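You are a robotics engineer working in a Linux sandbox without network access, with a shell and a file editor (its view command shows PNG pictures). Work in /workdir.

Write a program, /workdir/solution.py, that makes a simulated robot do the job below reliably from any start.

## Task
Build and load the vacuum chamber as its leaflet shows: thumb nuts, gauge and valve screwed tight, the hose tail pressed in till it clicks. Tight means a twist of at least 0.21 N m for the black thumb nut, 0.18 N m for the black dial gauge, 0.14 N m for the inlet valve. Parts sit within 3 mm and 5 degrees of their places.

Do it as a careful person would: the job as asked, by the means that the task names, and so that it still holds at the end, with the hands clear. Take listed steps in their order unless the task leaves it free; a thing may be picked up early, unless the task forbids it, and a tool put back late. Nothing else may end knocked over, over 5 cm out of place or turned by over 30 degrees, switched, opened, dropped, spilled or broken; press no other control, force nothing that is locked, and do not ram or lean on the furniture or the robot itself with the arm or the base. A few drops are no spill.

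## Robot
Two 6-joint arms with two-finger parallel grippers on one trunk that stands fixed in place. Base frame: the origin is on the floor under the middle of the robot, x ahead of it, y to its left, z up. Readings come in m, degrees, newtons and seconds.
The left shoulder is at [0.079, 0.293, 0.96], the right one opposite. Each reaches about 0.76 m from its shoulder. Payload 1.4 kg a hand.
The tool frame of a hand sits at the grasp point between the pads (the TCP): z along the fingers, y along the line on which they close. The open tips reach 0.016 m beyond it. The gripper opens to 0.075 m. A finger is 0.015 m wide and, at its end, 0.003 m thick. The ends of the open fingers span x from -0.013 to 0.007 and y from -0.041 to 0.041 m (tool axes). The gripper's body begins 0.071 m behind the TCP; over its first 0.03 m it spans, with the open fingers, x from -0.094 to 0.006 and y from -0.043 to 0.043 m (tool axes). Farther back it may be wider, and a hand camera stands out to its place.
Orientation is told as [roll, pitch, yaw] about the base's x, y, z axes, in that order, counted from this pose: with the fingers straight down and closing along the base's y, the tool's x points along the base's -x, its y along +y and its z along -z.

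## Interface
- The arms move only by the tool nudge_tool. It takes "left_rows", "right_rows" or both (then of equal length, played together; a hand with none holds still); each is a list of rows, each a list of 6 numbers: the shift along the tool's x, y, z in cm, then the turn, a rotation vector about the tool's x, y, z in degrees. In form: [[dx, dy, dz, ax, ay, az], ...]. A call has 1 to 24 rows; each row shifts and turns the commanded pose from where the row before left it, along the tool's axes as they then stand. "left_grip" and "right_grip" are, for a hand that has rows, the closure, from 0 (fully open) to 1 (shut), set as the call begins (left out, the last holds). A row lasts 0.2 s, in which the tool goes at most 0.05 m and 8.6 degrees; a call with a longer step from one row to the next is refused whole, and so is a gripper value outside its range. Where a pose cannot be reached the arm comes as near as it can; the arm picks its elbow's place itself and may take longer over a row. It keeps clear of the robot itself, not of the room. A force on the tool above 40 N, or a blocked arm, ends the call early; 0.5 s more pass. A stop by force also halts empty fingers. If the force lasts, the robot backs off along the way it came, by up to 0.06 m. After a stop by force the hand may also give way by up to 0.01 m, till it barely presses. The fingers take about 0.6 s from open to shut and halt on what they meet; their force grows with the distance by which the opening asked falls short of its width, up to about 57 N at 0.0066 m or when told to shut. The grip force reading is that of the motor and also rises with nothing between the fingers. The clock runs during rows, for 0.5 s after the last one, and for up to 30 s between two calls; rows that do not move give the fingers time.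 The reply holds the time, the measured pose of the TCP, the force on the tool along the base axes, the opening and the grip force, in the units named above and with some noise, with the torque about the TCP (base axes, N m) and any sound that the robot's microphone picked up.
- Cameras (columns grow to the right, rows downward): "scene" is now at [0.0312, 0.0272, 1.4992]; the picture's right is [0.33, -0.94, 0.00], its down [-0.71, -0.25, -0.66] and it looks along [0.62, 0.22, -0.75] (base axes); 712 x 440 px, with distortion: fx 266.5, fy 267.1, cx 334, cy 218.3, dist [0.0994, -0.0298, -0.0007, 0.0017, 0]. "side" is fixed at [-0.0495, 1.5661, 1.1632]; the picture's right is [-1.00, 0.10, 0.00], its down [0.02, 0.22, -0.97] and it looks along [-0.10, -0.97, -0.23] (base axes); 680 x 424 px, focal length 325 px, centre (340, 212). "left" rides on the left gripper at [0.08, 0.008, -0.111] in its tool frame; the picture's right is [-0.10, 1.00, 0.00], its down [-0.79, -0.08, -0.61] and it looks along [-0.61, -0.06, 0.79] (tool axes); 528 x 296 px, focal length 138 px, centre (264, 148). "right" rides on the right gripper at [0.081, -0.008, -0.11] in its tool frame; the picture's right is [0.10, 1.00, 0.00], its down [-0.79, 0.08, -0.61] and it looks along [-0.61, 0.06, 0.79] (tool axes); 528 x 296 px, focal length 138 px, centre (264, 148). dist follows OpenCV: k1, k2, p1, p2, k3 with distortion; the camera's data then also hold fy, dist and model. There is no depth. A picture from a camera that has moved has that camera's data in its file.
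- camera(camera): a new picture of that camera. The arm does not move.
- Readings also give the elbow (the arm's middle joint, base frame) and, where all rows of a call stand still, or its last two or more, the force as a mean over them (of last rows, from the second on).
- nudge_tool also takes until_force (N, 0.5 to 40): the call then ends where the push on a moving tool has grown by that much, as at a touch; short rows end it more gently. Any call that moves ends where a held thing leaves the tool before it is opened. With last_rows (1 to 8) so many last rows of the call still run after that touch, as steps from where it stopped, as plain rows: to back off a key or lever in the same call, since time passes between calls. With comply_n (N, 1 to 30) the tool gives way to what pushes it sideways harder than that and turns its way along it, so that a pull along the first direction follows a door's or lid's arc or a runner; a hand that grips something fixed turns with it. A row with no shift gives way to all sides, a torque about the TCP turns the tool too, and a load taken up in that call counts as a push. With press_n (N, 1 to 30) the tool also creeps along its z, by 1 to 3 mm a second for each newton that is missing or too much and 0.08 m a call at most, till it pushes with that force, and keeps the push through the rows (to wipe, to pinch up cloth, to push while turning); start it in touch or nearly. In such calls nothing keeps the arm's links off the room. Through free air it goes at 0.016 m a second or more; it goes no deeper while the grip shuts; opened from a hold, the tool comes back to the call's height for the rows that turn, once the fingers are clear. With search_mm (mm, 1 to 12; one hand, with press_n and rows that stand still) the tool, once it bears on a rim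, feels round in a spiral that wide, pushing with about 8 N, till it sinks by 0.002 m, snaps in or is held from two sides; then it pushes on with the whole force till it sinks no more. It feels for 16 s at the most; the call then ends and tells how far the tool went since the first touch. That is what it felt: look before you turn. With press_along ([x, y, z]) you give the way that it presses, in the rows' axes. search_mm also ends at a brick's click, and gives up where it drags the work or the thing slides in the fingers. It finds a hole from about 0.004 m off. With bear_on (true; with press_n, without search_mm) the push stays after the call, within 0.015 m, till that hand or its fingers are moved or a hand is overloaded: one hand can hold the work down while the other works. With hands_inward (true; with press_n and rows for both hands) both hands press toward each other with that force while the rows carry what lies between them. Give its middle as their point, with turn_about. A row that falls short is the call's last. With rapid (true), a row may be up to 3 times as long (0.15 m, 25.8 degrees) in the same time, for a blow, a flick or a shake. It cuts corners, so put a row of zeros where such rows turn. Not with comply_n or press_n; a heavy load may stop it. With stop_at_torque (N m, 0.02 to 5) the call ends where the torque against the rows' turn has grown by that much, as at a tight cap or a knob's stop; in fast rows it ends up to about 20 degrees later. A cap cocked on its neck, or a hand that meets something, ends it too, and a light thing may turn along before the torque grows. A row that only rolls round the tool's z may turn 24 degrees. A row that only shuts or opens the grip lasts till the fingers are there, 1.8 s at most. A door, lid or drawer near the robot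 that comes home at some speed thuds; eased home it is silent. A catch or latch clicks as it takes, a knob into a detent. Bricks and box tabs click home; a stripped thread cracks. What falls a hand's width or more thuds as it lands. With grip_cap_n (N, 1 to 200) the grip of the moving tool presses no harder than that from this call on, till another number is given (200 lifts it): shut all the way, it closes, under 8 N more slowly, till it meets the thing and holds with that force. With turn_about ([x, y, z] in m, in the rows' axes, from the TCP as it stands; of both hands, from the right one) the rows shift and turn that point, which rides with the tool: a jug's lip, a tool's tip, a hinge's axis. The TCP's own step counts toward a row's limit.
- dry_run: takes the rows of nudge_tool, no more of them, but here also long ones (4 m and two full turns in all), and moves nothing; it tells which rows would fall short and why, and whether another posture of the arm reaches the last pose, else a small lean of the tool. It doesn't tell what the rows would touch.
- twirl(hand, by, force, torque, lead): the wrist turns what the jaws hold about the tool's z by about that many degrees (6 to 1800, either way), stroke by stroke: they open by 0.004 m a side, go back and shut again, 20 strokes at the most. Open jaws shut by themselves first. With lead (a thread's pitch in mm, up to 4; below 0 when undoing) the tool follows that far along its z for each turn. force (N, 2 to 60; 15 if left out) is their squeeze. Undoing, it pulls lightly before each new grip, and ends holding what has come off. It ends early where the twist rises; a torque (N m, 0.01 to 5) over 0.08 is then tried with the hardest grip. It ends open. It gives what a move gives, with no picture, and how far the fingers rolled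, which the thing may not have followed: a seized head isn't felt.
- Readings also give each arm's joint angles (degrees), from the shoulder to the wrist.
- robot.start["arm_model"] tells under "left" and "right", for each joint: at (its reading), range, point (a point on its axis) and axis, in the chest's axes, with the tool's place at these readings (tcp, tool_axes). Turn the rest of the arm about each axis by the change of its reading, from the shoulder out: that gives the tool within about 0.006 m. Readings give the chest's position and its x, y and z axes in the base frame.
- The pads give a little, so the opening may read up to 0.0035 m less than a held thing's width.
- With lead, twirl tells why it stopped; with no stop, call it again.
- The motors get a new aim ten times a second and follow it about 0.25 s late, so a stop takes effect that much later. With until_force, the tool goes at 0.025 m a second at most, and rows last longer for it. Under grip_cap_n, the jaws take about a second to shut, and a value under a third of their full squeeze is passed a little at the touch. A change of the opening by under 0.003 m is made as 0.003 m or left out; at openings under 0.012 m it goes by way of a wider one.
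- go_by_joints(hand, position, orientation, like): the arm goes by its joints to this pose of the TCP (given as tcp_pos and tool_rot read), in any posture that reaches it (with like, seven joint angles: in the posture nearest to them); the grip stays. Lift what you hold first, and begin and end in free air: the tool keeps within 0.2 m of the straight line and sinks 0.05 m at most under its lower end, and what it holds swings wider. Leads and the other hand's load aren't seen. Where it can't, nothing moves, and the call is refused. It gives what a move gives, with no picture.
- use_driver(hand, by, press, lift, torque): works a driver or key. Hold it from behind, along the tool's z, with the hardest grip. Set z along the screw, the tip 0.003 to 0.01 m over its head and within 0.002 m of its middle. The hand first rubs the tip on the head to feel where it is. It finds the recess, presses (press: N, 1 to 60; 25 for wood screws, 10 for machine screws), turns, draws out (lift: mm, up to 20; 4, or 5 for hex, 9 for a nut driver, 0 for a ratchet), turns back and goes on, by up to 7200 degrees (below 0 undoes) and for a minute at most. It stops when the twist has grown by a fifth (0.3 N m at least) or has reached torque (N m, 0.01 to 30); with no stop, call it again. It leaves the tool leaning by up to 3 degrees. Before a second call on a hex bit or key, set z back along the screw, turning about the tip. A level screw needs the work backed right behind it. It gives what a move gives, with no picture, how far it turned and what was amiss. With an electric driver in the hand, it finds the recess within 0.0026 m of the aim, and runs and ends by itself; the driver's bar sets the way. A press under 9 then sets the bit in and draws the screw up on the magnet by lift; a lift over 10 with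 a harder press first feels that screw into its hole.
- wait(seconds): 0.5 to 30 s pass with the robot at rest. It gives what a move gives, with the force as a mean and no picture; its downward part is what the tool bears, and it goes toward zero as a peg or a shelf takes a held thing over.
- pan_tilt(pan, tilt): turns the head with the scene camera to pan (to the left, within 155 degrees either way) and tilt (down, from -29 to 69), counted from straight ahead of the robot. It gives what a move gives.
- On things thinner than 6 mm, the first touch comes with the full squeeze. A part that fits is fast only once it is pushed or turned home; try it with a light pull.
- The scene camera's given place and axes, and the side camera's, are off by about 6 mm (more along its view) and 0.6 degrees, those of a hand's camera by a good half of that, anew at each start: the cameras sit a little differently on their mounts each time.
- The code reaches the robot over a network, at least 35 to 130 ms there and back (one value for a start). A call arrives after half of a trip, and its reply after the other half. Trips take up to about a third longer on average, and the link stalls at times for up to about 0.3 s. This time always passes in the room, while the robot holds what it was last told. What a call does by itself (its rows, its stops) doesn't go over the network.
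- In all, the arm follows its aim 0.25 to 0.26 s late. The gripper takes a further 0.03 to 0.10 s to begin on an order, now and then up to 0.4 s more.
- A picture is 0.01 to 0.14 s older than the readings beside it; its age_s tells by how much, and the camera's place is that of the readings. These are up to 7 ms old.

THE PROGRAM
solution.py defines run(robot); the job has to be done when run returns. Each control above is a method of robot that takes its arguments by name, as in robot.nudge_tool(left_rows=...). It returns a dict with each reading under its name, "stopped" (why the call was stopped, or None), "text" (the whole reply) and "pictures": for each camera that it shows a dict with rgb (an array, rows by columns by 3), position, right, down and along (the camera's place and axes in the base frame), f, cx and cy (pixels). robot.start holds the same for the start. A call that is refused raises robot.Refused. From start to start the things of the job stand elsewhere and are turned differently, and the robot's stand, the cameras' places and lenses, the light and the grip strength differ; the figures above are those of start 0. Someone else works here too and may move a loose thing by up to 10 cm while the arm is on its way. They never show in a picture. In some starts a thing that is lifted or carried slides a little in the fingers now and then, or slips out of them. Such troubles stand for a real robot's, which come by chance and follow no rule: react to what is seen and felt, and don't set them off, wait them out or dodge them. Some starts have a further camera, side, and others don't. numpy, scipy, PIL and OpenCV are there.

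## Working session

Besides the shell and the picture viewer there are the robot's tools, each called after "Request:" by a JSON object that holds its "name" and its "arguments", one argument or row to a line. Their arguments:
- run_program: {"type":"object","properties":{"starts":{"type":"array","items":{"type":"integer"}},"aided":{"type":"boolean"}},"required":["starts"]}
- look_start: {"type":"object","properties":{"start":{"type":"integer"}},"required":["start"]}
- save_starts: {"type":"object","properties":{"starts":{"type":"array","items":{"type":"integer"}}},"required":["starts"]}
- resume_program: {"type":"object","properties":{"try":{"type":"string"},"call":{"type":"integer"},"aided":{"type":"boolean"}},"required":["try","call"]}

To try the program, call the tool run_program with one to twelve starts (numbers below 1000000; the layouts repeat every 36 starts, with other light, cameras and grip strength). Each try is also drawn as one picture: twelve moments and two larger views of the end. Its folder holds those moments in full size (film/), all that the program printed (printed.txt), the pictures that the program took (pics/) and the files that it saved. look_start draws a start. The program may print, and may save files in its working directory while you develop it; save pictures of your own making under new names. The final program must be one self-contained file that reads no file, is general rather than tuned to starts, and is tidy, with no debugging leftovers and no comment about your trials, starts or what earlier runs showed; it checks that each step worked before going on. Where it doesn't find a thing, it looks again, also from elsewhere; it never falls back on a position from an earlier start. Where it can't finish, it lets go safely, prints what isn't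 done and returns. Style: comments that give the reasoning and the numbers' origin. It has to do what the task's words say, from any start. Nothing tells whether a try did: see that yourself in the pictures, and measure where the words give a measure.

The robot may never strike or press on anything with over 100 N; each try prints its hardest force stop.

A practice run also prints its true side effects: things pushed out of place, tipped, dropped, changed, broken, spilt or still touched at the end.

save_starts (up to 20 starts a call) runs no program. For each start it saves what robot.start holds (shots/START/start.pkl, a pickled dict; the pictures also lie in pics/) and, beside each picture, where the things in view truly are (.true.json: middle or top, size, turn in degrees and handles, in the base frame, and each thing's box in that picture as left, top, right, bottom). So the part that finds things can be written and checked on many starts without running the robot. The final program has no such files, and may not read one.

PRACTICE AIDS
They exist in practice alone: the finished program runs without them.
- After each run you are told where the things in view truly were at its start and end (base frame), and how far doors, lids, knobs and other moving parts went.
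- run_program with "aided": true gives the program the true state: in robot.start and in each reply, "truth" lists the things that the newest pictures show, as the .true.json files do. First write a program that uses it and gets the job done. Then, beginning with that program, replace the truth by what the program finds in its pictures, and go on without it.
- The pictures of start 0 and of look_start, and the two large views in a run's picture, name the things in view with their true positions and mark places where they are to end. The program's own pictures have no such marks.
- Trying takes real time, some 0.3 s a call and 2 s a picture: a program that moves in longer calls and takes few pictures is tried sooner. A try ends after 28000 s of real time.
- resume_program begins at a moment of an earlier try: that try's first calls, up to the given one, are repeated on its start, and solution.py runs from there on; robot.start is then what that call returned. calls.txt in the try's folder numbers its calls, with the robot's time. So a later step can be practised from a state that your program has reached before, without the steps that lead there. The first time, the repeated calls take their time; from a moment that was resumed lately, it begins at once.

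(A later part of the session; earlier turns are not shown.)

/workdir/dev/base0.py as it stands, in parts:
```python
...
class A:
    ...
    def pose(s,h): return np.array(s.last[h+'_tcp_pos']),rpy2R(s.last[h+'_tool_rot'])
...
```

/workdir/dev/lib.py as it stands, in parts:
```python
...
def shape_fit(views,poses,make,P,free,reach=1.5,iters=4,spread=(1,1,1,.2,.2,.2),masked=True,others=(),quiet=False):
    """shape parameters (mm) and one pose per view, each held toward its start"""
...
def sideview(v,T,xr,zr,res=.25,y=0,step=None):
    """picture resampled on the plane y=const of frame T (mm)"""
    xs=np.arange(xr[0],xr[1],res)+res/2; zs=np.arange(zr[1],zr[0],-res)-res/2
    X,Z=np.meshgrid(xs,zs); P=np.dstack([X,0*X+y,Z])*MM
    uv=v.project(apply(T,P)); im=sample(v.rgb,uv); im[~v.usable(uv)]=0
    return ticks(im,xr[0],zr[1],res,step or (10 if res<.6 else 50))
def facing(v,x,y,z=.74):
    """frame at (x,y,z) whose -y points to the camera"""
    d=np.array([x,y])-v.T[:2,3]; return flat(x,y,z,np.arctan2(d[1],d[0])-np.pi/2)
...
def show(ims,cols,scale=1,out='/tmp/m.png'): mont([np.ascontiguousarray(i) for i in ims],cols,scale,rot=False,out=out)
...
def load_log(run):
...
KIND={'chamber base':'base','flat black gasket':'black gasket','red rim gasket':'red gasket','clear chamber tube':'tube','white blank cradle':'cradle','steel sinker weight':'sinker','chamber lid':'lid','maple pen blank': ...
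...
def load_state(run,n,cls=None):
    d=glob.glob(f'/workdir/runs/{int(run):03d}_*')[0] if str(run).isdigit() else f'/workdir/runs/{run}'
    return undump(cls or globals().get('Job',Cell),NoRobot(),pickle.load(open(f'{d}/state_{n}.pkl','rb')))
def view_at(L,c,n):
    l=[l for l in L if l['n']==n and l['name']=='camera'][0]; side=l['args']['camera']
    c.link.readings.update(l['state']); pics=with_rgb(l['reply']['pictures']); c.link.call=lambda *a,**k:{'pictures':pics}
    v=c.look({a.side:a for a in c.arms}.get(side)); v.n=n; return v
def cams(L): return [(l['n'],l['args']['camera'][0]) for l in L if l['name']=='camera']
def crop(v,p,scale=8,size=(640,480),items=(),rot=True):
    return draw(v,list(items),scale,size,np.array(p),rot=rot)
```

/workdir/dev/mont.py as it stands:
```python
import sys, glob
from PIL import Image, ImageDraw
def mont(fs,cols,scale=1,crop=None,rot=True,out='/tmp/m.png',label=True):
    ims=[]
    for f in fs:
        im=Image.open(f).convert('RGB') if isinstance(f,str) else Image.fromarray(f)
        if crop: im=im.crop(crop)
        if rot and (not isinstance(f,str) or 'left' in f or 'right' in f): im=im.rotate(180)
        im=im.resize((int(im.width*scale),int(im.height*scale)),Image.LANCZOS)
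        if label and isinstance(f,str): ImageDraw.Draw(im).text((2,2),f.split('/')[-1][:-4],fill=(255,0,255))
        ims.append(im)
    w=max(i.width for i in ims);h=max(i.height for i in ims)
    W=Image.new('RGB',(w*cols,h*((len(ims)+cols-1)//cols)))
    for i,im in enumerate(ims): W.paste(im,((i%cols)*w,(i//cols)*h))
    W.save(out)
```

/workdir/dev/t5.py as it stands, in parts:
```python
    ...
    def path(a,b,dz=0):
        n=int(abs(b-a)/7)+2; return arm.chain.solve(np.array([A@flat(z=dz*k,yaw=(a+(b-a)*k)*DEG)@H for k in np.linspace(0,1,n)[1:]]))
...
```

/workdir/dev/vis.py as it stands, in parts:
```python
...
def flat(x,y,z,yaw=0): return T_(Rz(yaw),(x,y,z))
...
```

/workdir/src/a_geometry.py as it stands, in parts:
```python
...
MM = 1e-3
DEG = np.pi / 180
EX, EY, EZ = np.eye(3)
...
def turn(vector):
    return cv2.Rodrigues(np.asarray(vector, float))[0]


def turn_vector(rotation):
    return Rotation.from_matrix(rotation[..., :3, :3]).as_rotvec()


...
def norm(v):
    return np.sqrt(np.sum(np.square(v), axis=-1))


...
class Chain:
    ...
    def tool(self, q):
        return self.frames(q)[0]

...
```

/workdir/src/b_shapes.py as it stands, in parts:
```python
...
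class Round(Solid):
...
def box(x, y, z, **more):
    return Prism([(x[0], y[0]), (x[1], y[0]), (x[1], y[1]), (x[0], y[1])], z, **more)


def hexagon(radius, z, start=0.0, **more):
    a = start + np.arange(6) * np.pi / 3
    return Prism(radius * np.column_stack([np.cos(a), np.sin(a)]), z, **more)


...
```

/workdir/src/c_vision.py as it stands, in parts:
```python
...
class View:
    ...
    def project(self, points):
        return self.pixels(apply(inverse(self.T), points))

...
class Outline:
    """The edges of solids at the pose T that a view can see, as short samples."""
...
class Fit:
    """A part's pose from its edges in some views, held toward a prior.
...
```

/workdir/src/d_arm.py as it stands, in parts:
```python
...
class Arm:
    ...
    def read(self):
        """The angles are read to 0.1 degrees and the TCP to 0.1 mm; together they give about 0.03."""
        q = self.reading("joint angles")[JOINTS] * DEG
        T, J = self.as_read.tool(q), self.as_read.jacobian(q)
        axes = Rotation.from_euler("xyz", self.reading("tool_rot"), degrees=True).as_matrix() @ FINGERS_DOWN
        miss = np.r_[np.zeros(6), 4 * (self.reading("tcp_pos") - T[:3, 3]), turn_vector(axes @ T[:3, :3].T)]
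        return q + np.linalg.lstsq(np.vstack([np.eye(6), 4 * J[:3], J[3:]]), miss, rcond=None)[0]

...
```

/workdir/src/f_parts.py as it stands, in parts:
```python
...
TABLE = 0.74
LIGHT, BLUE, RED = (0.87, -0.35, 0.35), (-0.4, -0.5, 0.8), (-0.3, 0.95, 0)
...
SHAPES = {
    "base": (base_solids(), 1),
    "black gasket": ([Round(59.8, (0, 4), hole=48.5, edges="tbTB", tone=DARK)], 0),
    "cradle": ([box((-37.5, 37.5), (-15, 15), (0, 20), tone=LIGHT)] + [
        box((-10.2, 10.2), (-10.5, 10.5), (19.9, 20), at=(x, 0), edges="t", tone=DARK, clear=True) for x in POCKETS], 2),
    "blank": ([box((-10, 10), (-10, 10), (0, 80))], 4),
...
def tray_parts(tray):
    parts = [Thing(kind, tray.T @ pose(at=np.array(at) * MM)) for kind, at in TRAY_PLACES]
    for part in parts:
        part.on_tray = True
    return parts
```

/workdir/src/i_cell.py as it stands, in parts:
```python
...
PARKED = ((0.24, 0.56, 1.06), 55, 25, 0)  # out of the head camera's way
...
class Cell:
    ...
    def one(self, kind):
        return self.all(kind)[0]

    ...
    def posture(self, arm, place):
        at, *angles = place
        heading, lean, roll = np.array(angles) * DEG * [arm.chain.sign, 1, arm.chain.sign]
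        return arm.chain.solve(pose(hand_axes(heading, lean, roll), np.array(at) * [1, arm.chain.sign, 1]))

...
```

View /tmp/m.png

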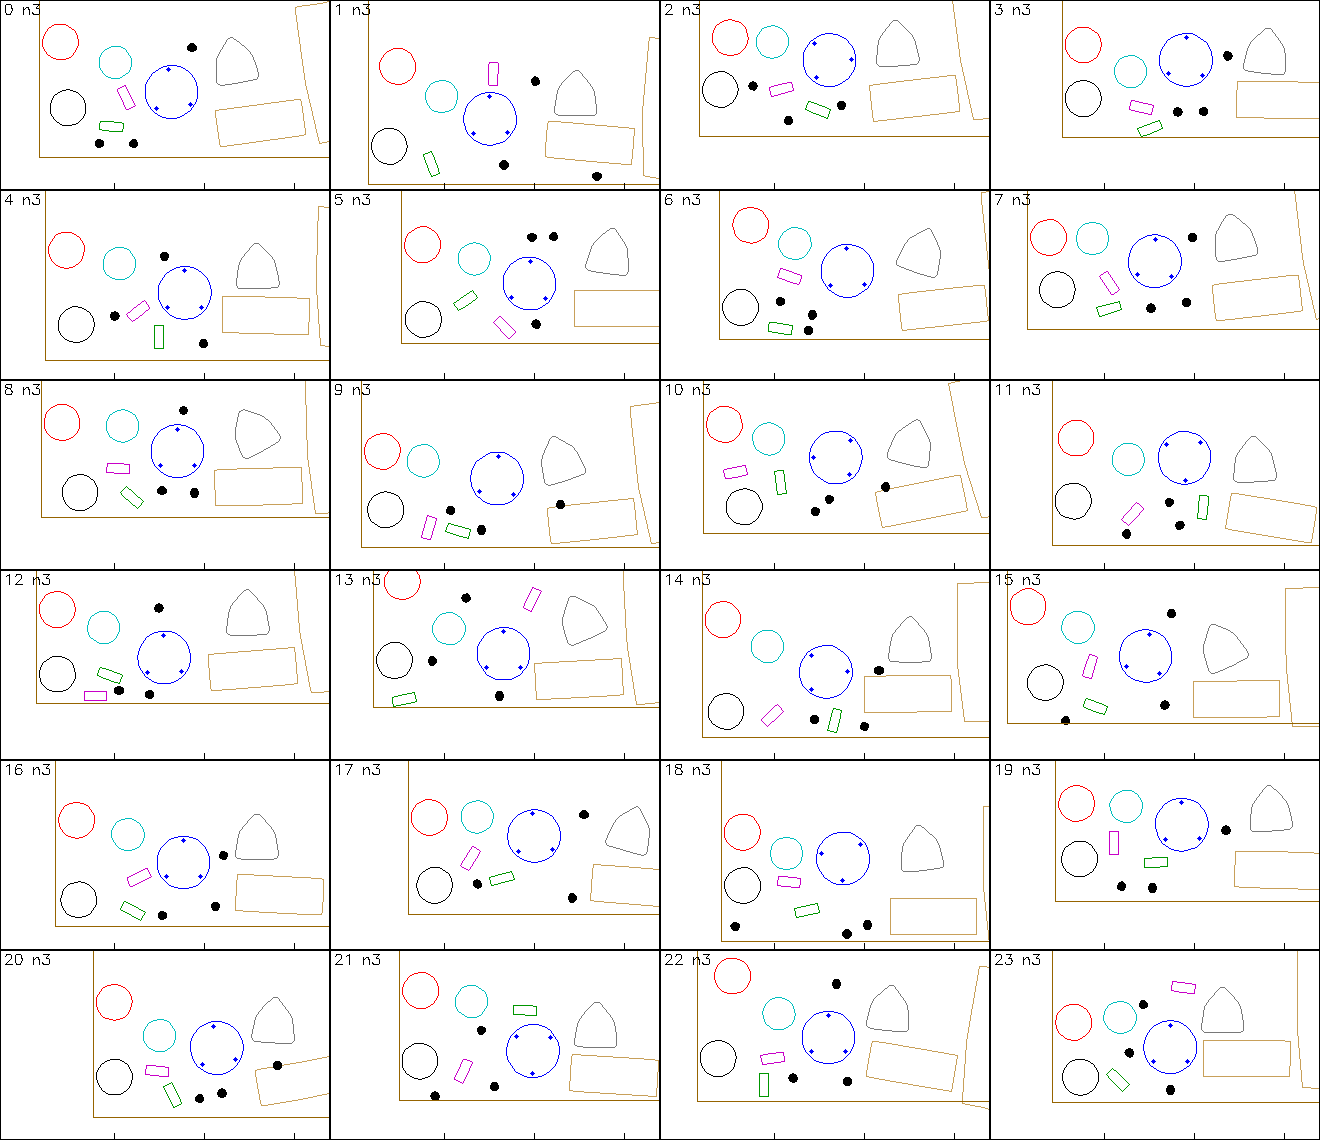

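```bash
cd /workdir && sed -n '/PLAN valve/,/PLAN blank/p' runs/033_start4/notes.txt | cut -c1-150 | head -50; ls runs/033_start4/pics | wc -l; ls runs/033_start4/pics | head -8
python - <<'E'
exec(open('dev/lib.py').read())
L=load_log('033_start4'); print(len(cams(L)))
c=load_state('033_start4',49) if os.path.exists('runs/033_start4/state_49.pkl') else None
print(sorted(glob.glob('runs/033_start4/state*'))[:30])
E
```

```text
  34 PLAN valve right 0.25 18.00
  36     anchor right [-0.01 -0.72  0.74] [ 0.39  0.08 -0.05] 0.78 0.72
  36   sight valve [ 1.38  1.81 -0.01] 0.44 0.63 0.80
  38     anchor right [-0.33 -0.94  0.62] [ 0.42  0.17 -0.08] 0.81 0.68
  38   sight valve [ 0.17  0.14 -0.01] -0.20 0.54 0.79
  41       sank 1.65 0.24 [0.35 1.32]
  42       sank 0.24 -0.16 [0.21 1.32]
  42   at grasp [-0.62 -0.04 -1.09] [0.61 0.13 0.33]
  43   opening 17.40 31.4
  46     held [ 0.4  -0.29 -0.86] [ 0.16  0.34 -0.22] 0.62 0.71 17.40
  46       kept 0.56
  47   watch 3.89 False [-122.75  158.74   50.47]
  49 CHECKPOINT shown valve wall 246 clock 130.60
  51   watch 5.02 True [-126.45  154.72   58.38]
  55 DROP valve [ 560.5 -301.9  830.7] yaw -113.6 tilt 0.4
  57 CHECKPOINT dropped valve wall 267 clock 141.90
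  63 PLAN gauge right 0.43 18.00
  66     anchor right [0.36 0.31 1.07] [0.51 0.36 0.07] 0.91 0.40
  66   sight gauge [ 0.36 -0.17  0.  ] -0.89 0.78 0.84
  68     anchor right [0.34 0.25 0.98] [0.33 0.16 0.2 ] 0.93 0.32
  68   sight gauge [-0.1   0.53 -0.01] 0.48 0.77 0.61
  71       sank 1.82 0.38 [0.28 1.48]
  72       sank 0.31 -0.25 [0.07 1.48]
  72   at grasp [-0.72  0.08 -1.65] [ 0.88  1.12 -0.42]
  73   opening 22.60 31.0
  76     held [ 0.17 -0.5   0.61] [-0.75 -0.46 -0.02] 0.51 0.56 22.60
  76       kept 0.23
  77 CHECKPOINT shown gauge wall 331 clock 181.70
  82 DROP gauge [303.6 -99.8 849.2] yaw -79.3 tilt 1.3
  84 CHECKPOINT dropped gauge wall 346 clock 189.70
  89 PLAN tail right 0.50 18.00
  92     anchor right [ 0.48 -0.72  1.01] [ 0.64  0.62 -0.26] 0.85 0.56
  92   sight tail [0. 0. 0.] 0.00 0.00 0.00
  92 FAILED the tail is not where it was
  92 CHECKPOINT dropped tail wall 367 clock 206.40
  97 PLAN blank right 0.28 18.00
198
000_left.json
000_left.png
000_right.json
000_right.png
000_scene.json
000_scene.png
000_side.json
000_side.png
95
['runs/033_start4/state_108.pkl', 'runs/033_start4/state_131.pkl', 'runs/033_start4/state_148.pkl', 'runs/033_start4/state_171.pkl', 'runs/033_start4/state_186.pkl', 'runs/033_start4/state_205.pkl', 'runs/033_start4/state_224.pkl', 'runs/033_start4/state_242.pkl', 'runs/033_start4/state_263.pkl', 'runs/033_start4/state_267.pkl', 'runs/033_start4/state_34.pkl', 'runs/033_start4/state_49.pkl', 'runs/033_start4/state_57.pkl', 'runs/033_start4/state_77.pkl', 'runs/033_start4/state_84.pkl', 'runs/033_start4/state_92.pkl']
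```

```bash
cd /workdir && rm -f /tmp/m.png; python - <<'E'
exec(open('dev/lib.py').read())
import re
ims=[]
for s in (1,4,9,14):
    r=f'033_start{s}'; L=load_log(r); txt=open(f'runs/{r}/notes.txt').read()
    for n,kind in re.findall(r'(\d+) CHECKPOINT shown (\w+)',txt):
        c=load_state(r,int(n)); arm=[a for a in c.arms if a.held][0]; ns=[m for m,_ in cams(L) if m>int(n)][:4]
        v=view_at(L,c,ns[3]); T=arm.tool@arm.in_hand
        f=Fit([v],arm.held.solids[:-1],T,(4,4,4,1,1,1),reaches=(6,4,3,2,1.5,1.5))
        ims.append(sideview(v,facing(v,*f.T[:3,3]),(-30,30),(-28,46),.25))
    n=int(re.findall(r'(\d+) CHECKPOINT dropped tail',txt)[0]); c=load_state(r,n); v=view_at(L,c,n); t=tray_parts(c.one('tray'))[7]
    print(v.opening,v.project(t.T[:3,3]),len(Outline(v,t.solids,t.T).at),len(Outline(v,t.solids,t.T,masked=False).at))
    v.rgb=(v.rgb*(.6+.4*v.free[...,None])).astype(np.uint8); ims.append(crop(v,t.T[:3,3]+.015*EZ,3,(240,296),[(t.solids,t.T)]))
ims=[ims[i*3+j] for j in range(3) for i in range(4)]
show(ims,4)
E
```

```text
0.0235 [262.86 110.45] 99 99
0.0237 [266.97 115.48] 99 99
0.0242 [264.49 108.14] 101 101
0.0242 [268.18 107.94] 101 101
```

View /tmp/m.png

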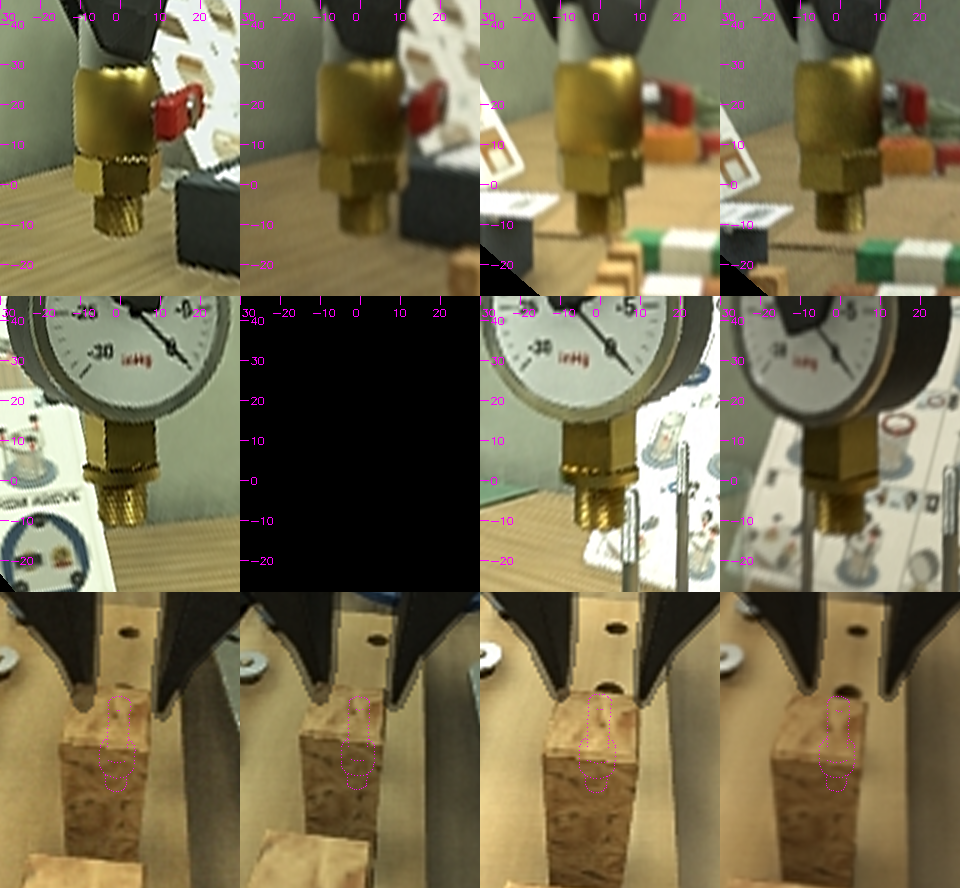

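```bash
cd /workdir && rm -f /tmp/m.png; python - <<'E'
exec(open('dev/lib.py').read())
import re
D={'valve':([],[]),'gauge':([],[])}; ims=[]
for s in (1,4,6,9,14,16):
    r=f'033_start{s}'; L=load_log(r); txt=open(f'runs/{r}/notes.txt').read()
    for n,kind in re.findall(r'(\d+) CHECKPOINT shown (\w+)',txt):
        c=load_state(r,int(n)); arm=[a for a in c.arms if a.held][0]; ns=[m for m,_ in cams(L) if m>int(n)][:4]
        for m in ns[1::2]:
            v=view_at(L,c,m); T=arm.tool@arm.in_hand
            f=Fit([v],arm.held.solids[:-1],T,(3,3,3,1,1,1),reaches=(6,4,3,2,1.5,1.5))
            if f.match>.4: D[kind][0].append(v); D[kind][1].append(f.T)
    n=int(re.findall(r'(\d+) CHECKPOINT all dropped',txt)[0]); c=load_state(r,n); v=view_at(L,c,[m for m,k in cams(L) if k=='s'][-1])
    ims.append(cv2.resize(v.rgb[135:300,180:540],None,fx=1.8,fy=1.8,interpolation=cv2.INTER_CUBIC))
show(ims,2)
dial = pose(turn(90 * DEG * EX), (0, 0, 42 * MM))
mk=lambda P:[hexagon(P['R'],(P['b'],8),edges='bs'),Round(P['rb'],(8,P['t']),edges='st'),Round(9.5,(P['t'],43.7),edges='ts'),box((-16.5,16.5),(-20,-15.2),(13,23),tone=RED),Round(P['r'],(P['z'],P['b']),edges='bs')]
shape_fit(*D['valve'],mk,dict(R=11.5,b=0,rb=11,t=30,r=6.4,z=-11),['R','b','rb','t','r','z'],iters=8)
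mk=lambda P:[Round(26,(-11,11),frame=dial),box((-P['w'],P['w']),(-P['w'],P['w']),(3,17),edges='s'),Round(P['R'],(P['b'],3),edges='bs'),Round(P['r'],(P['z'],P['b']),edges='bs')]
shape_fit(*D['gauge'],mk,dict(R=9.8,b=0,w=6.7,r=6.4,z=-11),['R','b','w','r','z'],iters=8)
E
```

```text
{'R': 11.36, 'b': -1.11, 'rb': 11.0, 't': 30.04, 'r': 6.18, 'z': -11.86} rms 0.292
{'R': 9.61, 'b': -0.42, 'w': 6.76, 'r': 6.26, 'z': -11.41} rms 0.297
```

View /tmp/m.png

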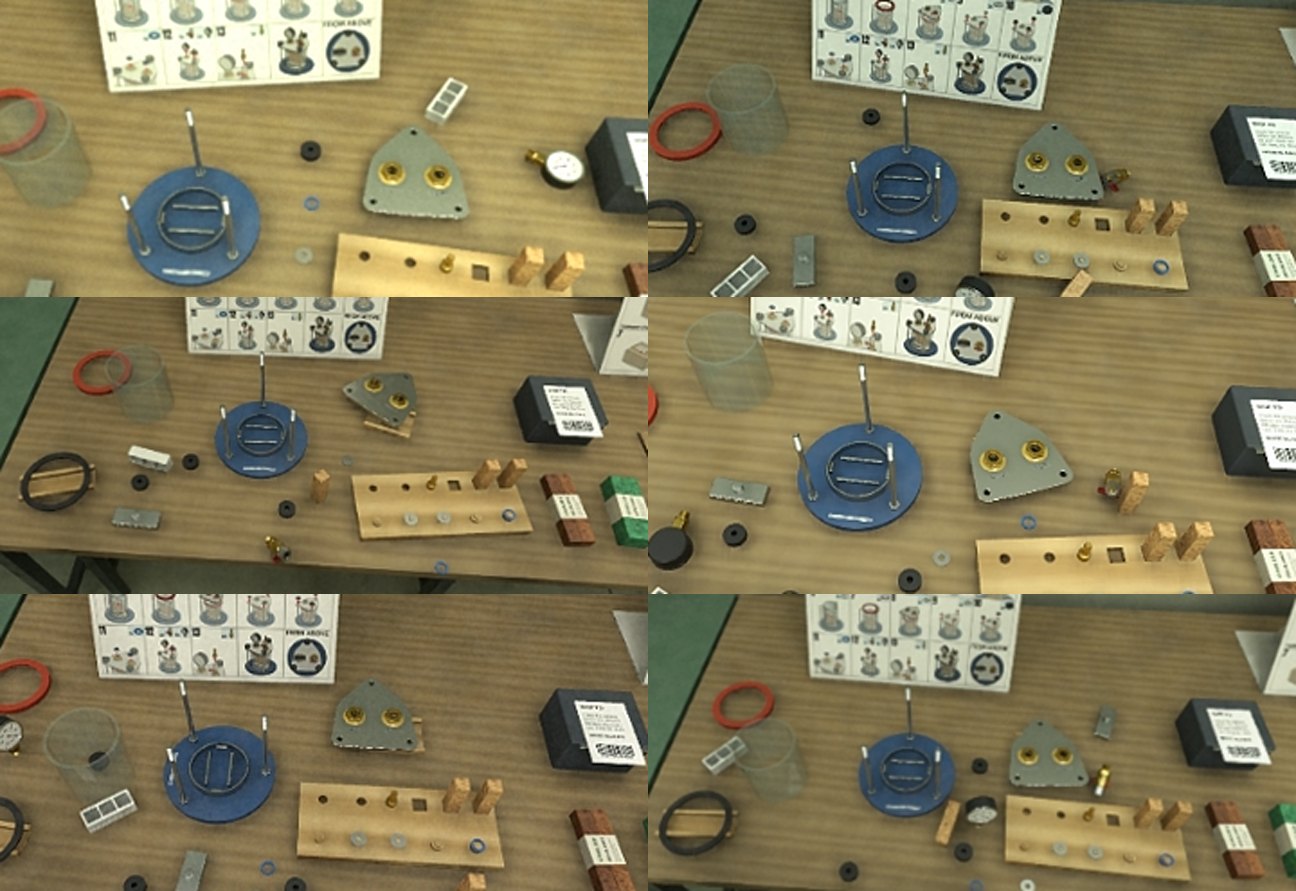

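```bash
cd /workdir && rm -f /tmp/m.png; sed -n '/PLAN red/,/PLAN lid/p' runs/033_start6/notes.txt | cut -c1-150 | head -20; for k in valve gauge blank washer ring nut cradle sinker red lid tube; do echo -n "$k: "; cat runs/033_*/notes.txt | grep "sight $k" | awk '{printf "%s/%s ", $(NF-1), $NF}'; echo; done; cat runs/033_*/notes.txt | grep -A3 "at grasp" | grep -E "at grasp" | awk -F'[][]' '{print $2}' | awk '{print sqrt($1*$1+$2*$2), $3}' | sort -n | tail -4; cat runs/033_*/notes.txt | grep " held " | awk '{print $(NF-2)}' | sort -n | head -5 | tr '\n' ' '
python - <<'E'
exec(open('dev/lib.py').read())
L=load_log('033_start6'); c=load_state('033_start6',211)
ims=[]
for n in (220,232):
    v=view_at(L,c,n); t=c.one('red gasket'); ims.append(crop(v,t.T[:3,3],2,(600,400),[(t.solids,t.T)]))
    print([(x['centre']) for x in [l for l in L if l['n']==n][0]['reply']['truth'] if 'red' in x['name']])
show(ims,2)
E
```

```text
 215 PLAN red gasket left 1.31 42.00
 218   sight red gasket [-8.6   1.65  7.57] 0.00 0.98 0.98
 220   sight red gasket [-4.66 -1.25  0.14] -0.00 0.14 0.83
 220 FAILED the red gasket is not where it was
 227   located red gasket [697.7 385.5 740. ] yaw 0.0 tilt 0.0 0.98
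 227 PLAN red gasket left 1.22 42.00
 230   sight red gasket [-9.25  1.93  7.25] -0.00 0.97 0.97
 232   sight red gasket [-4.72 -3.25 -0.27] -0.00 0.14 0.81
 232 FAILED the red gasket is not where it was
 232 FAILED the red gasket is not where it was
 232 CHECKPOINT dropped red gasket wall 722 clock 468.60
 236 PLAN lid right 0.32 24.00
valve: 0.55/0.82 0.52/0.82 0.62/0.82 0.54/0.80 0.68/0.84 0.61/0.82 0.63/0.80 0.54/0.79 0.69/0.85 0.59/0.83 0.55/0.82 0.52/0.82 
gauge: 0.89/0.86 0.87/0.81 0.75/0.85 0.75/0.85 0.82/0.86 0.90/0.84 0.78/0.84 0.77/0.61 0.87/0.75 0.89/0.79 0.80/0.86 0.70/0.85 
blank: 0.88/0.82 0.90/0.82 0.83/0.82 0.89/0.82 0.84/0.82 0.80/0.82 0.89/0.82 0.89/0.59 0.84/0.82 0.85/0.82 0.80/0.82 0.77/0.82 
washer: 0.99/0.83 0.96/0.86 1.00/0.86 0.94/0.86 1.00/0.86 0.91/0.86 1.00/0.86 0.83/0.86 0.91/0.86 0.95/0.86 0.86/0.86 0.81/0.86 
ring: 0.71/0.61 0.86/0.61 0.84/0.61 0.94/0.61 0.70/0.63 0.70/0.63 0.71/0.61 0.92/0.61 0.82/0.61 0.87/0.61 0.71/0.62 0.82/0.63 
nut: 0.97/0.84 0.94/0.87 0.99/0.84 0.92/0.85 0.96/0.85 0.98/0.86 0.76/0.83 0.68/0.84 0.92/0.83 0.87/0.84 0.95/0.84 0.95/0.85 
cradle: 0.78/0.92 0.70/0.89 1.00/0.94 1.00/0.94 0.98/0.91 0.97/0.91 0.97/0.91 0.85/0.91 0.96/0.78 0.92/0.93 0.23/0.88 1.00/0.97 1.00/0.97 
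sinker: 0.86/0.93 0.82/0.93 0.79/0.93 0.78/0.93 0.76/0.93 0.48/0.93 0.76/0.93 0.83/0.93 0.85/0.93 0.84/0.84 0.69/0.93 0.74/0.91 
red: 0.98/0.89 0.98/0.90 0.94/0.94 0.97/0.93 0.98/0.92 0.98/0.90 0.95/0.91 0.95/0.89 0.98/0.98 0.14/0.83 0.97/0.97 0.14/0.81 0.98/0.92 0.97/0.90 
lid: 0.98/0.85 0.98/0.81 0.92/0.78 0.93/0.78 0.93/0.79 0.93/0.78 0.81/0.89 0.87/0.88 0.95/0.84 0.95/0.78 0.90/0.78 0.97/0.77 
tube: 0.72/0.95 0.70/0.94 0.76/0.97 0.67/0.95 0.71/0.97 0.68/0.96 0.64/0.97 0.62/0.96 0.41/0.89 0.39/0.91 0.68/0.96 0.61/0.95 
1.78718 0.83
2.00062 0.31
2.80528 0.94
3.25166 -0.06
0.51 0.52 0.53 0.55 0.56 [[0.704, 0.379, 0.745]]
[[0.699, 0.386, 0.745]]
```

View /tmp/m.png

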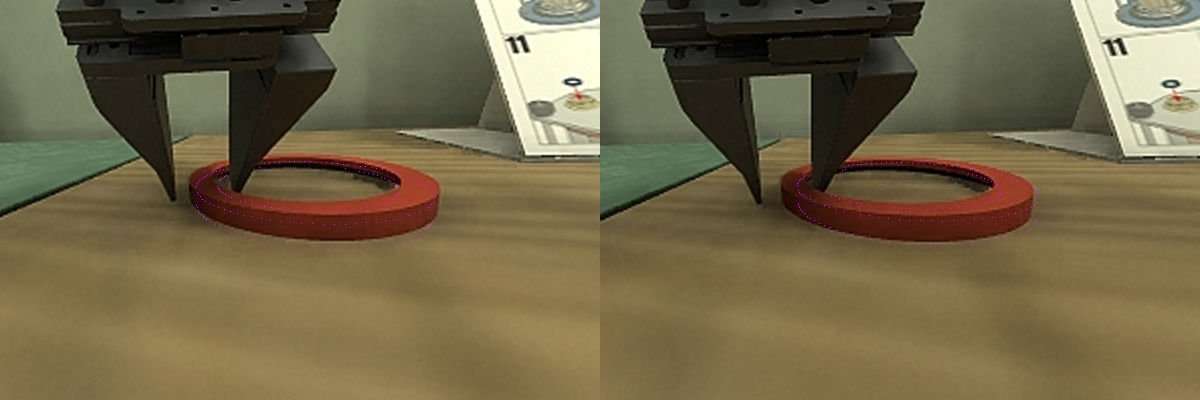

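```bash
cd /workdir && cat src/e_calibration.py; for s in 1 4 6 9 14 16; do echo -n "$s: "; grep -E "sight (nut|cradle|sinker|red|lid|tube)" runs/033_start$s/notes.txt | sed -E 's/ *[0-9]+ +sight (...)[a-z ]*\[([^]]*)\].*/\1 \2/' | awk '{printf "%s(%.0f,%.0f,%.0f) ",$1,$2,$3,$4}'; echo; done
```

```text
# ---------------------------------------------------------------------------
# Calibration. The hands lie degrees off their readings because each joint's zero is
# off; that, and how each camera sits, is found from features that several pictures share.
# ---------------------------------------------------------------------------

def features(view):
    """SIFT on the picture as it would look straight down, and square to the leaflets."""
    grey, sift = cv2.cvtColor(view.rgb, cv2.COLOR_RGB2GRAY), cv2.SIFT_create(1200, contrastThreshold=0.02)
    focal = max(260.0, 1.3 * view.f)
    places, marks = [np.zeros((0, 2))], [np.zeros((0, 128), np.float32)]
    for ahead in (-EZ, unit(np.array([0.84, 0, -0.53]))):
        H = (np.array([[focal, 0, 450], [0, focal, 450], [0, 0, 1]])
             @ np.array([-EY, np.cross(ahead, -EY), ahead]) @ view.T[:3, :3] @ np.linalg.inv(view.K))
        image = cv2.warpPerspective(grey, H, (900, 900), flags=cv2.INTER_CUBIC)
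        mask = cv2.erode(cv2.warpPerspective(view.free * 255, H, (900, 900)), np.ones((13, 13)))
        keys, found = sift.detectAndCompute(image, mask)
        if keys:
            # OpenCV's SIFT gives places a quarter of a pixel too far.
            back = np.column_stack([np.array([k.pt for k in keys]) - 0.25, np.ones(len(keys))]) @ np.linalg.inv(H).T
            ahead_of_lens = back[:, 2] > 0
            places.append((back[:, :2] / back[:, 2:])[ahead_of_lens])
            marks.append(np.sqrt(found / found.sum(1, keepdims=True))[ahead_of_lens])
    return np.vstack(places), np.vstack(marks)


def shared_features(views):
    found, pairs = [features(view) for view in views], []
    for (i, (a, marks_a)), (j, (b, marks_b)) in itertools.combinations(enumerate(found), 2):
        if len(a) and len(b) and norm(views[i].T[:3, 3] - views[j].T[:3, 3]) > 0.03:
            alike = marks_a @ marks_b.T
            partner = alike.argmax(1)
            mutual = (alike.argmax(0)[partner] == np.arange(len(a))) & (alike.max(1) > 0.93)
            pairs.append((i, j, a[mutual], b[partner[mutual]]))
    return pairs


def ray_gaps(a, b, pixels_a, pixels_b, limit):
    """Angles by which matched rays miss each other, and their slopes by both cameras' poses."""
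    ray_a, ray_b, baseline = a.rays(pixels_a), b.rays(pixels_b), b.T[:3, 3] - a.T[:3, 3]
    cos = np.sum(ray_a * ray_b, 1)
    far_a = (ray_a @ baseline - cos * (ray_b @ baseline)) / (1 - cos ** 2 + 1e-9)
    far_b = (cos * (ray_a @ baseline) - ray_b @ baseline) / (1 - cos ** 2 + 1e-9)
    to_a = (ray_a * far_a[:, None] + ray_b * far_b[:, None] + baseline) / 2
    to_b = to_a - baseline
    scale = 1 / np.hypot(far_a, far_b)
    gap = unit(np.cross(ray_a, ray_b)) @ baseline * scale
    height = a.T[2, 3] + to_a[:, 2]
    good = ((np.abs(gap) < limit) & (np.minimum(far_a, far_b) > 0.06) & (np.maximum(far_a, far_b) < 1.3)
            & (cos < np.cos(5 * DEG)) & (height > 0.68) & (height < 1.15))
    n = unit(np.cross(to_a, to_b))
    slopes = np.hstack([-n, -np.cross(to_a, n), n, np.cross(to_b, n)]) * scale[:, None]
    return gap[good], slopes[good]


def finger_sighting(arm, views):
    """The fingertips tell where the camera sits on the hand, which no feature in the room does."""
    own, wires = [copy.copy(view) for view in views if view.arm is arm], finger_outline(FULL_OPENING)
    for view in own:
        view.T = arm.mount
    shift, _ = max((Outline(view, wires, np.eye(4), masked=False).best_shift(9) for view in own),
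                   key=lambda found: found[1])
    return Fit(own, wires, np.eye(4), (4, 4, 4, 0.4, 0.4, 0.4), reaches=(5, 5, 4, 3, 2, 1.5, 1.5),
               start=pose(at=arm.mount[:3, :2] @ shift * 0.12 / own[0].f), masked=False)


SHARED = 36  # unknowns that hold for all pictures


class Calibration:
    """Sets the arms' offsets and mounts, and the poses of the views, by least squares.

    The unknowns are, per arm, 6 offsets, 6 mount errors and the shift of its root; 6 for the scene camera;
    for each picture the little that these leave over (play in the gears); and the poses of parts.
    """

    def __init__(self, arms, views):
        self.arms, self.views, self.things = arms, views, []
        self.mounts, self.given = [arm.mount for arm in arms], [view.T for view in views]
        self.sightings, self.pairs = [finger_sighting(arm, views) for arm in arms], shared_features(views)
        mount = np.repeat([3 * MM, 0.35 * DEG], 3)
        joints, root = np.array([0.5, 0.5, 0.4, 2.5, 1.5, 2.5]) * DEG, np.array([1.5, 2.5, 4]) * MM
        self.spread = np.concatenate([joints, mount, root] * 2 + [2 * mount]
                                     + [np.repeat([0.5 * MM, 0.12 * DEG], 3)] * len(views))
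        self.x = np.zeros(len(self.spread))
        for limit in np.repeat([0.1, 0.04, 0.015, 0.007, 0.004], 3):
            matches = self.improve(limit)
        if any(sum(n for n, view in zip(matches, views) if view.arm is arm) < 300 for arm in arms):
            raise Failed("too few shared features to calibrate the arms")

    def level(self, things, heights):
        """Go on with parts that are known to stand level at these heights."""
        self.things = things
        for thing, height in zip(things, heights):
            level = flat(*thing.T[:2, 3], height, yaw_of(thing.T))
            self.given.append(level)
            self.x = np.r_[self.x, thing.T[:3, 3] - level[:3, 3], turn_vector(thing.T @ inverse(level))]
            self.spread = np.r_[self.spread, np.array([50, 50, 0.7]) * MM, np.array([0.1, 0.1, 10]) * DEG]
        for reach in (2, 2, 1.5, 1.5):
            self.improve(0.004, reach)

    def place(self, x):
        for k, arm in enumerate(self.arms):
            arm.offsets, mount, root = np.split(x[15 * k:15 * k + 15], (6, 12))
            arm.mount = nudged(mount) @ self.mounts[k]
            # The fingertips are only millimetres off: the root's place makes up for the wrist's pitch.
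            arm.chain.root = arm.as_read.root + root + 0.29 * arm.offsets[3] * EX
        self.head_error = nudged(x[30:SHARED])
        for k, item in enumerate(self.views + self.things):
            if k >= len(self.views):
                item.T = self.given[k]
            elif item.arm:
                item.arm.locate(item)
            else:
                item.T = self.given[k] @ self.head_error
            rest = x[SHARED + 6 * k:SHARED + 6 * k + 6]
            item.T = pose(turn(rest[3:]) @ item.T[:3, :3], item.T[:3, 3] + rest[:3])
        return np.array([item.T for item in self.views + self.things])

    def equations(self, limit, reach):
        """For pairs of poses: their numbers, the misses, and the misses' slopes and weights."""
        for i, j, pixels_a, pixels_b in self.pairs:
            gap, slopes = ray_gaps(self.views[i], self.views[j], pixels_a, pixels_b, limit)
            if len(gap) >= 6:
                yield i, j, gap, slopes, 1 / (1 + (4 * gap / limit) ** 2) ** 2 / max(limit / 2, 0.004) ** 2
        for (i, view), (k, thing) in itertools.product(enumerate(self.views), enumerate(self.things)):
            if view.usable(view.project(thing.T[:3, 3])):
                outline = Outline(view, thing.solids, thing.T, [(t.solids, t.T) for t in self.things if t is not thing])
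                if len(outline.at) > 20:
                    offset, clarity = outline.measure(reach)
                    shift, spin = (part @ thing.T[:3, :3].T for part in np.hsplit(outline.jacobian(), 2))
                    slopes = np.hstack([shift, spin + np.cross(thing.T[:3, 3] - view.T[:3, 3], shift), -shift, -spin])
                    weights = outline.weights * clarity / (1 + (offset / (0.4 * reach)) ** 2) ** 2
                    yield i, len(self.views) + k, offset, slopes, weights / 1.5 ** 2

    def improve(self, limit, reach=None):
        count = len(self.x) - SHARED
        moved, poses = [self.place(self.x + 1e-6 * e) for e in np.eye(len(self.x))[:SHARED]], self.place(self.x)
        by_unknown = np.hstack([np.array([np.hstack([m[:, :3, 3] - poses[:, :3, 3], turn_vector(
            m[:, :3, :3] @ poses[:, :3, :3].transpose(0, 2, 1))]).ravel() / 1e-6 for m in moved]).T, np.eye(count)])
        H, g, matches = np.zeros((count, count)), np.zeros(count), np.zeros(len(poses))
        for i, j, miss, slopes, weights in self.equations(limit, reach):
            both = np.r_[6 * i:6 * i + 6, 6 * j:6 * j + 6]
            H[np.ix_(both, both)] += slopes.T @ (slopes * weights[:, None])
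            g[both] -= slopes.T @ (weights * miss)
            matches[[i, j]] += len(miss)
        H, g = by_unknown.T @ H @ by_unknown + np.diag(self.spread ** -2), by_unknown.T @ g - self.x / self.spread ** 2
        for k, fit in enumerate(self.sightings):
            # Less weight than the fit claims: its pictures all show the same edges.
            own, seen, weight = slice(15 * k + 6, 15 * k + 12), inverse(fit.T), fit.information / 3
            H[own, own] += weight
            g[own] += weight @ (np.r_[seen[:3, 3], turn_vector(seen)] - self.x[own])
        self.x = self.x + np.linalg.solve(H, g)
        self.place(self.x)
        return matches
1: nut(-0,1,2) nut(-1,0,2) cra(3,1,2) cra(-0,1,2) sin(-1,1,-0) sin(0,-0,-0) red(-0,3,1) red(-0,-0,1) lid(0,0,0) lid(-0,-0,0) tub(-1,2,-0) tub(-0,1,-0) 
4: nut(-1,2,0) nut(-0,1,0) cra(-0,-1,0) cra(-0,0,0) sin(-1,1,1) sin(4,-0,-1) red(-1,2,2) red(-0,1,2) lid(1,-1,1) lid(-0,1,0) tub(-1,0,1) tub(0,-0,1) 
6: nut(-1,-0,1) nut(1,-1,1) cra(-6,0,2) cra(2,-0,3) sin(1,-1,0) sin(-0,-1,1) red(-9,2,8) red(-5,-1,0) red(-9,2,7) red(-5,-3,-0) lid(0,-1,1) lid(-0,1,1) tub(2,1,-0) tub(1,0,1) 
9: nut(0,3,3) nut(-1,-0,3) cra(-20,-13,0) cra(-2,1,2) cra(0,-0,1) sin(-2,-2,0) sin(0,0,1) red(-0,2,1) red(-0,0,1) lid(2,-0,1) lid(-0,1,1) tub(-1,2,1) tub(-0,-0,0) 
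14: nut(1,2,2) nut(-0,-1,3) cra(-1,1,1) cra(-0,-0,1) sin(3,-1,0) sin(0,-0,0) red(11,-1,5) red(4,-3,7) lid(2,-2,0) lid(-0,0,0) tub(-1,4,1) tub(-0,0,0) 
16: nut(0,3,3) nut(-1,-0,3) cra(1,-1,0) cra(0,-1,-0) sin(-1,-1,2) sin(1,1,1) red(1,1,1) red(0,0,0) lid(1,-0,0) lid(0,0,0) tub(0,1,1) tub(0,-1,1) 
```

```bash
cd /workdir && python - <<'E'
exec(open('dev/lib.py').read())
import re
np.set_printoptions(precision=1)
for s in (1,4,6,9,14,16):
    r=f'033_start{s}'; L=load_log(r); txt=open(f'runs/{r}/notes.txt').read(); c=load_state(r,int(re.findall(r'(\d+) CHECKPOINT survey',txt)[0]))
    print(s,c.arms[0].offsets/DEG,(c.arms[0].chain.root-c.arms[0].as_read.root)*1000)
    for n in re.findall(r'(\d+) +sight red',txt)[:2]:
        v=view_at(L,c,int(n)); l=[l for l in L if l['n']==int(n)][0]; t=[x for x in l['reply']['truth'] if 'red' in x['name']][0]; T=flat(*t['centre'][:2],TABLE)
        th=c.one('red gasket'); f=Fit([v],th.solids,T,(8,8,8,2,2,2),reaches=(9,6,4,3,2,1.5,1.5))
        print('  ',v.read/DEG,(f.T[:3,3]-T[:3,3])*1000,turn_vector(f.T)/DEG,round(f.match,2),np.round(l['state']['chest position'],4)*1000,l['state']['chest axes'][2])
E
```

```text
1 [-0.4  0.1  0.   0.3 -0.6 -2. ] [ 1.5 -0.8  2.3]
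   [-20.5  59.1  62.3  34.4  94.1  10.1] [-0.6  3.5  0.7] [ 0.5  0.3 -0. ] 0.98 [ -0.   -0.1 959.9] [0.0, 0.0, 1.0]
   [-20.8  60.8  61.6  31.5  94.4   9.9] [-1.   3.3  0.7] [0.5 0.5 0. ] 0.98 [ -0.   -0.1 959.9] [0.0, 0.0, 1.0]
4 [ 0.2  0.3 -0.2 -0.7  1.9  0. ] [-3.4 -0.5  4.5]
   [-20.3  66.   48.1  42.9  96.   18.5] [0.2 6.8 2.2] [0.4 0.2 0. ] 0.97 [ -0.  -0. 960.] [0.0, 0.0, 1.0]
   [-20.5  67.1  49.4  39.8  96.   18.1] [0.  7.8 1.8] [ 0.4  0.1 -0. ] 0.95 [ -0.  -0. 960.] [0.0, 0.0, 1.0]
6 [-0.7  0.1 -0.4 -4.6 -2.5  2.5] [-23.    2.6   2.5]
   [-8.9 73.9 37.9 30.  99.1  5.2] [-11.2   1.1   7.6] [ 0.2 -0.4  0. ] 0.98 [  0.1   0.1 959.7] [0.0, 0.0, 1.0]
   [-9.  73.5 45.6 24.1 99.3  4.9] [-8.4  1.2  6.5] [ 0.3 -0.5 -0. ] 0.98 [  0.1   0.1 959.7] [0.0, 0.0, 1.0]
9 [0.3 0.1 0.2 2.2 1.2 0.3] [10.3 -1.5  1.7]
   [-27.4  58.3  62.6  32.3  89.8   1.9] [1.2 0.7 1. ] [ 0.2  0.1 -0. ] 0.98 [ -0.1   0.1 960. ] [0.0, 0.0, 1.0]
   [-27.6  60.1  63.1  29.   89.9   1.9] [1.1 1.2 0.8] [ 0.1  0.2 -0. ] 0.97 [ -0.1   0.1 960. ] [0.0, 0.0, 1.0]
14 [-0.2  0.4  0.2  4.3  0.5 -0.2] [21.  -0.1  2.5]
   [-11.6  66.3  46.9  30.6  88.9  -1. ] [14.2 -0.6  5.2] [ 0.5 -0.2  0. ] 0.95 [ -0.2  -0.1 960. ] [0.0, 0.0, 1.0]
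   [-11.2  71.9  39.4  31.8  89.2  -1.2] [ 2.8 -2.7 11.9] [-3.4 -2.2 -0. ] 0.25 [ -0.2  -0.1 960. ] [0.0, 0.0, 1.0]
16 [-0.   0.2 -0.2 -2.4  0.2  2.9] [-12.3   1.2   3.3]Traceback (most recent call last):
  File "<stdin>", line 8, in <module>
IndexError: list index out of range
```

```bash
cd /workdir && cat > dev/resid.py <<'E'
exec(open('dev/lib.py').read())
import re
np.set_printoptions(precision=1)
for s in (6,14):
    r=f'033_start{s}'; L=load_log(r); txt=open(f'runs/{r}/notes.txt').read(); c=load_state(r,int(re.findall(r'(\d+) CHECKPOINT survey',txt)[0]))
    print(s,[a.offsets/DEG for a in c.arms])
    for l in L:
        if l['name']!='camera' or l['args']['camera']!='left': continue
        v=view_at(L,c,l['n']); out=[]
        if norm(v.read-c.posture(v.arm,PARKED))<.3: continue
        for t in l['reply']['truth']:
            k=KIND.get(t['name'])
            if k in('red gasket','black gasket','base') and t['tilt']<1:
                T=flat(*t['centre'][:2],t['foot_top_z'][0],t['yaw']*DEG)
                if norm(T[:3,3]-v.T[:3,3])>.36: continue
                f=Fit([v],SHAPES[k][0],T,(8,8,8,.05,.05,.5),reaches=(9,6,4,3,2,1.5,1.5))
                if f.match>.6 and f.seen>.6: out.append((k[:3],(f.T[:3,3]-T[:3,3])*1000))
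        if out: print('  ',l['n'],np.round(v.read/DEG).astype(int),*[f'{k}{d}' for k,d in out],l['reply']['pictures']['left'].get('age_s'))
E
python dev/resid.py
```

```text
6 [array([-0.7,  0.1, -0.4, -4.6, -2.5,  2.5]), array([ 0.1,  0.2,  0.1,  0.6, -0.2, -3.2])]
   218 [-9 74 38 30 99  5] red[-11.7   1.2   7.7] 0.028
   220 [-9 74 46 24 99  5] red[-8.5  0.9  6.2] 0.037
   230 [-10  74  38  30  99   5] red[-11.2   1.6   7.5] 0.051
   232 [-10  72  49  22  99   4] red[-7.1 -0.6  5.7] 0.034
   233 [-10  72  49  22  99   4] red[-7.1 -0.6  5.7] 0.051
   287 [31 18 89 36 90 -6] bas[-1.  -2.6  1.4] 0.041
14 [array([-0.2,  0.4,  0.2,  4.3,  0.5, -0.2]), array([-0.2,  0.5,  0.1,  3. ,  0.4, -0.7])]
   10 [ 11  22  81  50  84 -32] bas[ 2.9 -1.3  0.1] 0.042
   89 [-23  39  79  47  76 -47] red[ 4.9  4.1 -0. ] 0.049
   134 [ 50  11 124  23  88  -1] bas[ 2.5 -2.8 -1.6] 0.054
   208 [-12  66  47  31  89  -1] red[13.7 -1.   5.6] 0.051
   248 [-8 43 68 45 90  1] red[ 4.1  4.7 -0.8] 0.037
   250 [-9 43 72 41 90  1] red[ 3.4  4.9 -0.7] 0.045
   258 [-9 45 68 46 91  1] red[4.2 4.  1.4] 0.03
   270 [ 12  17  88  44  83 -32] bas[3.1 0.1 0.2] 0.049
```

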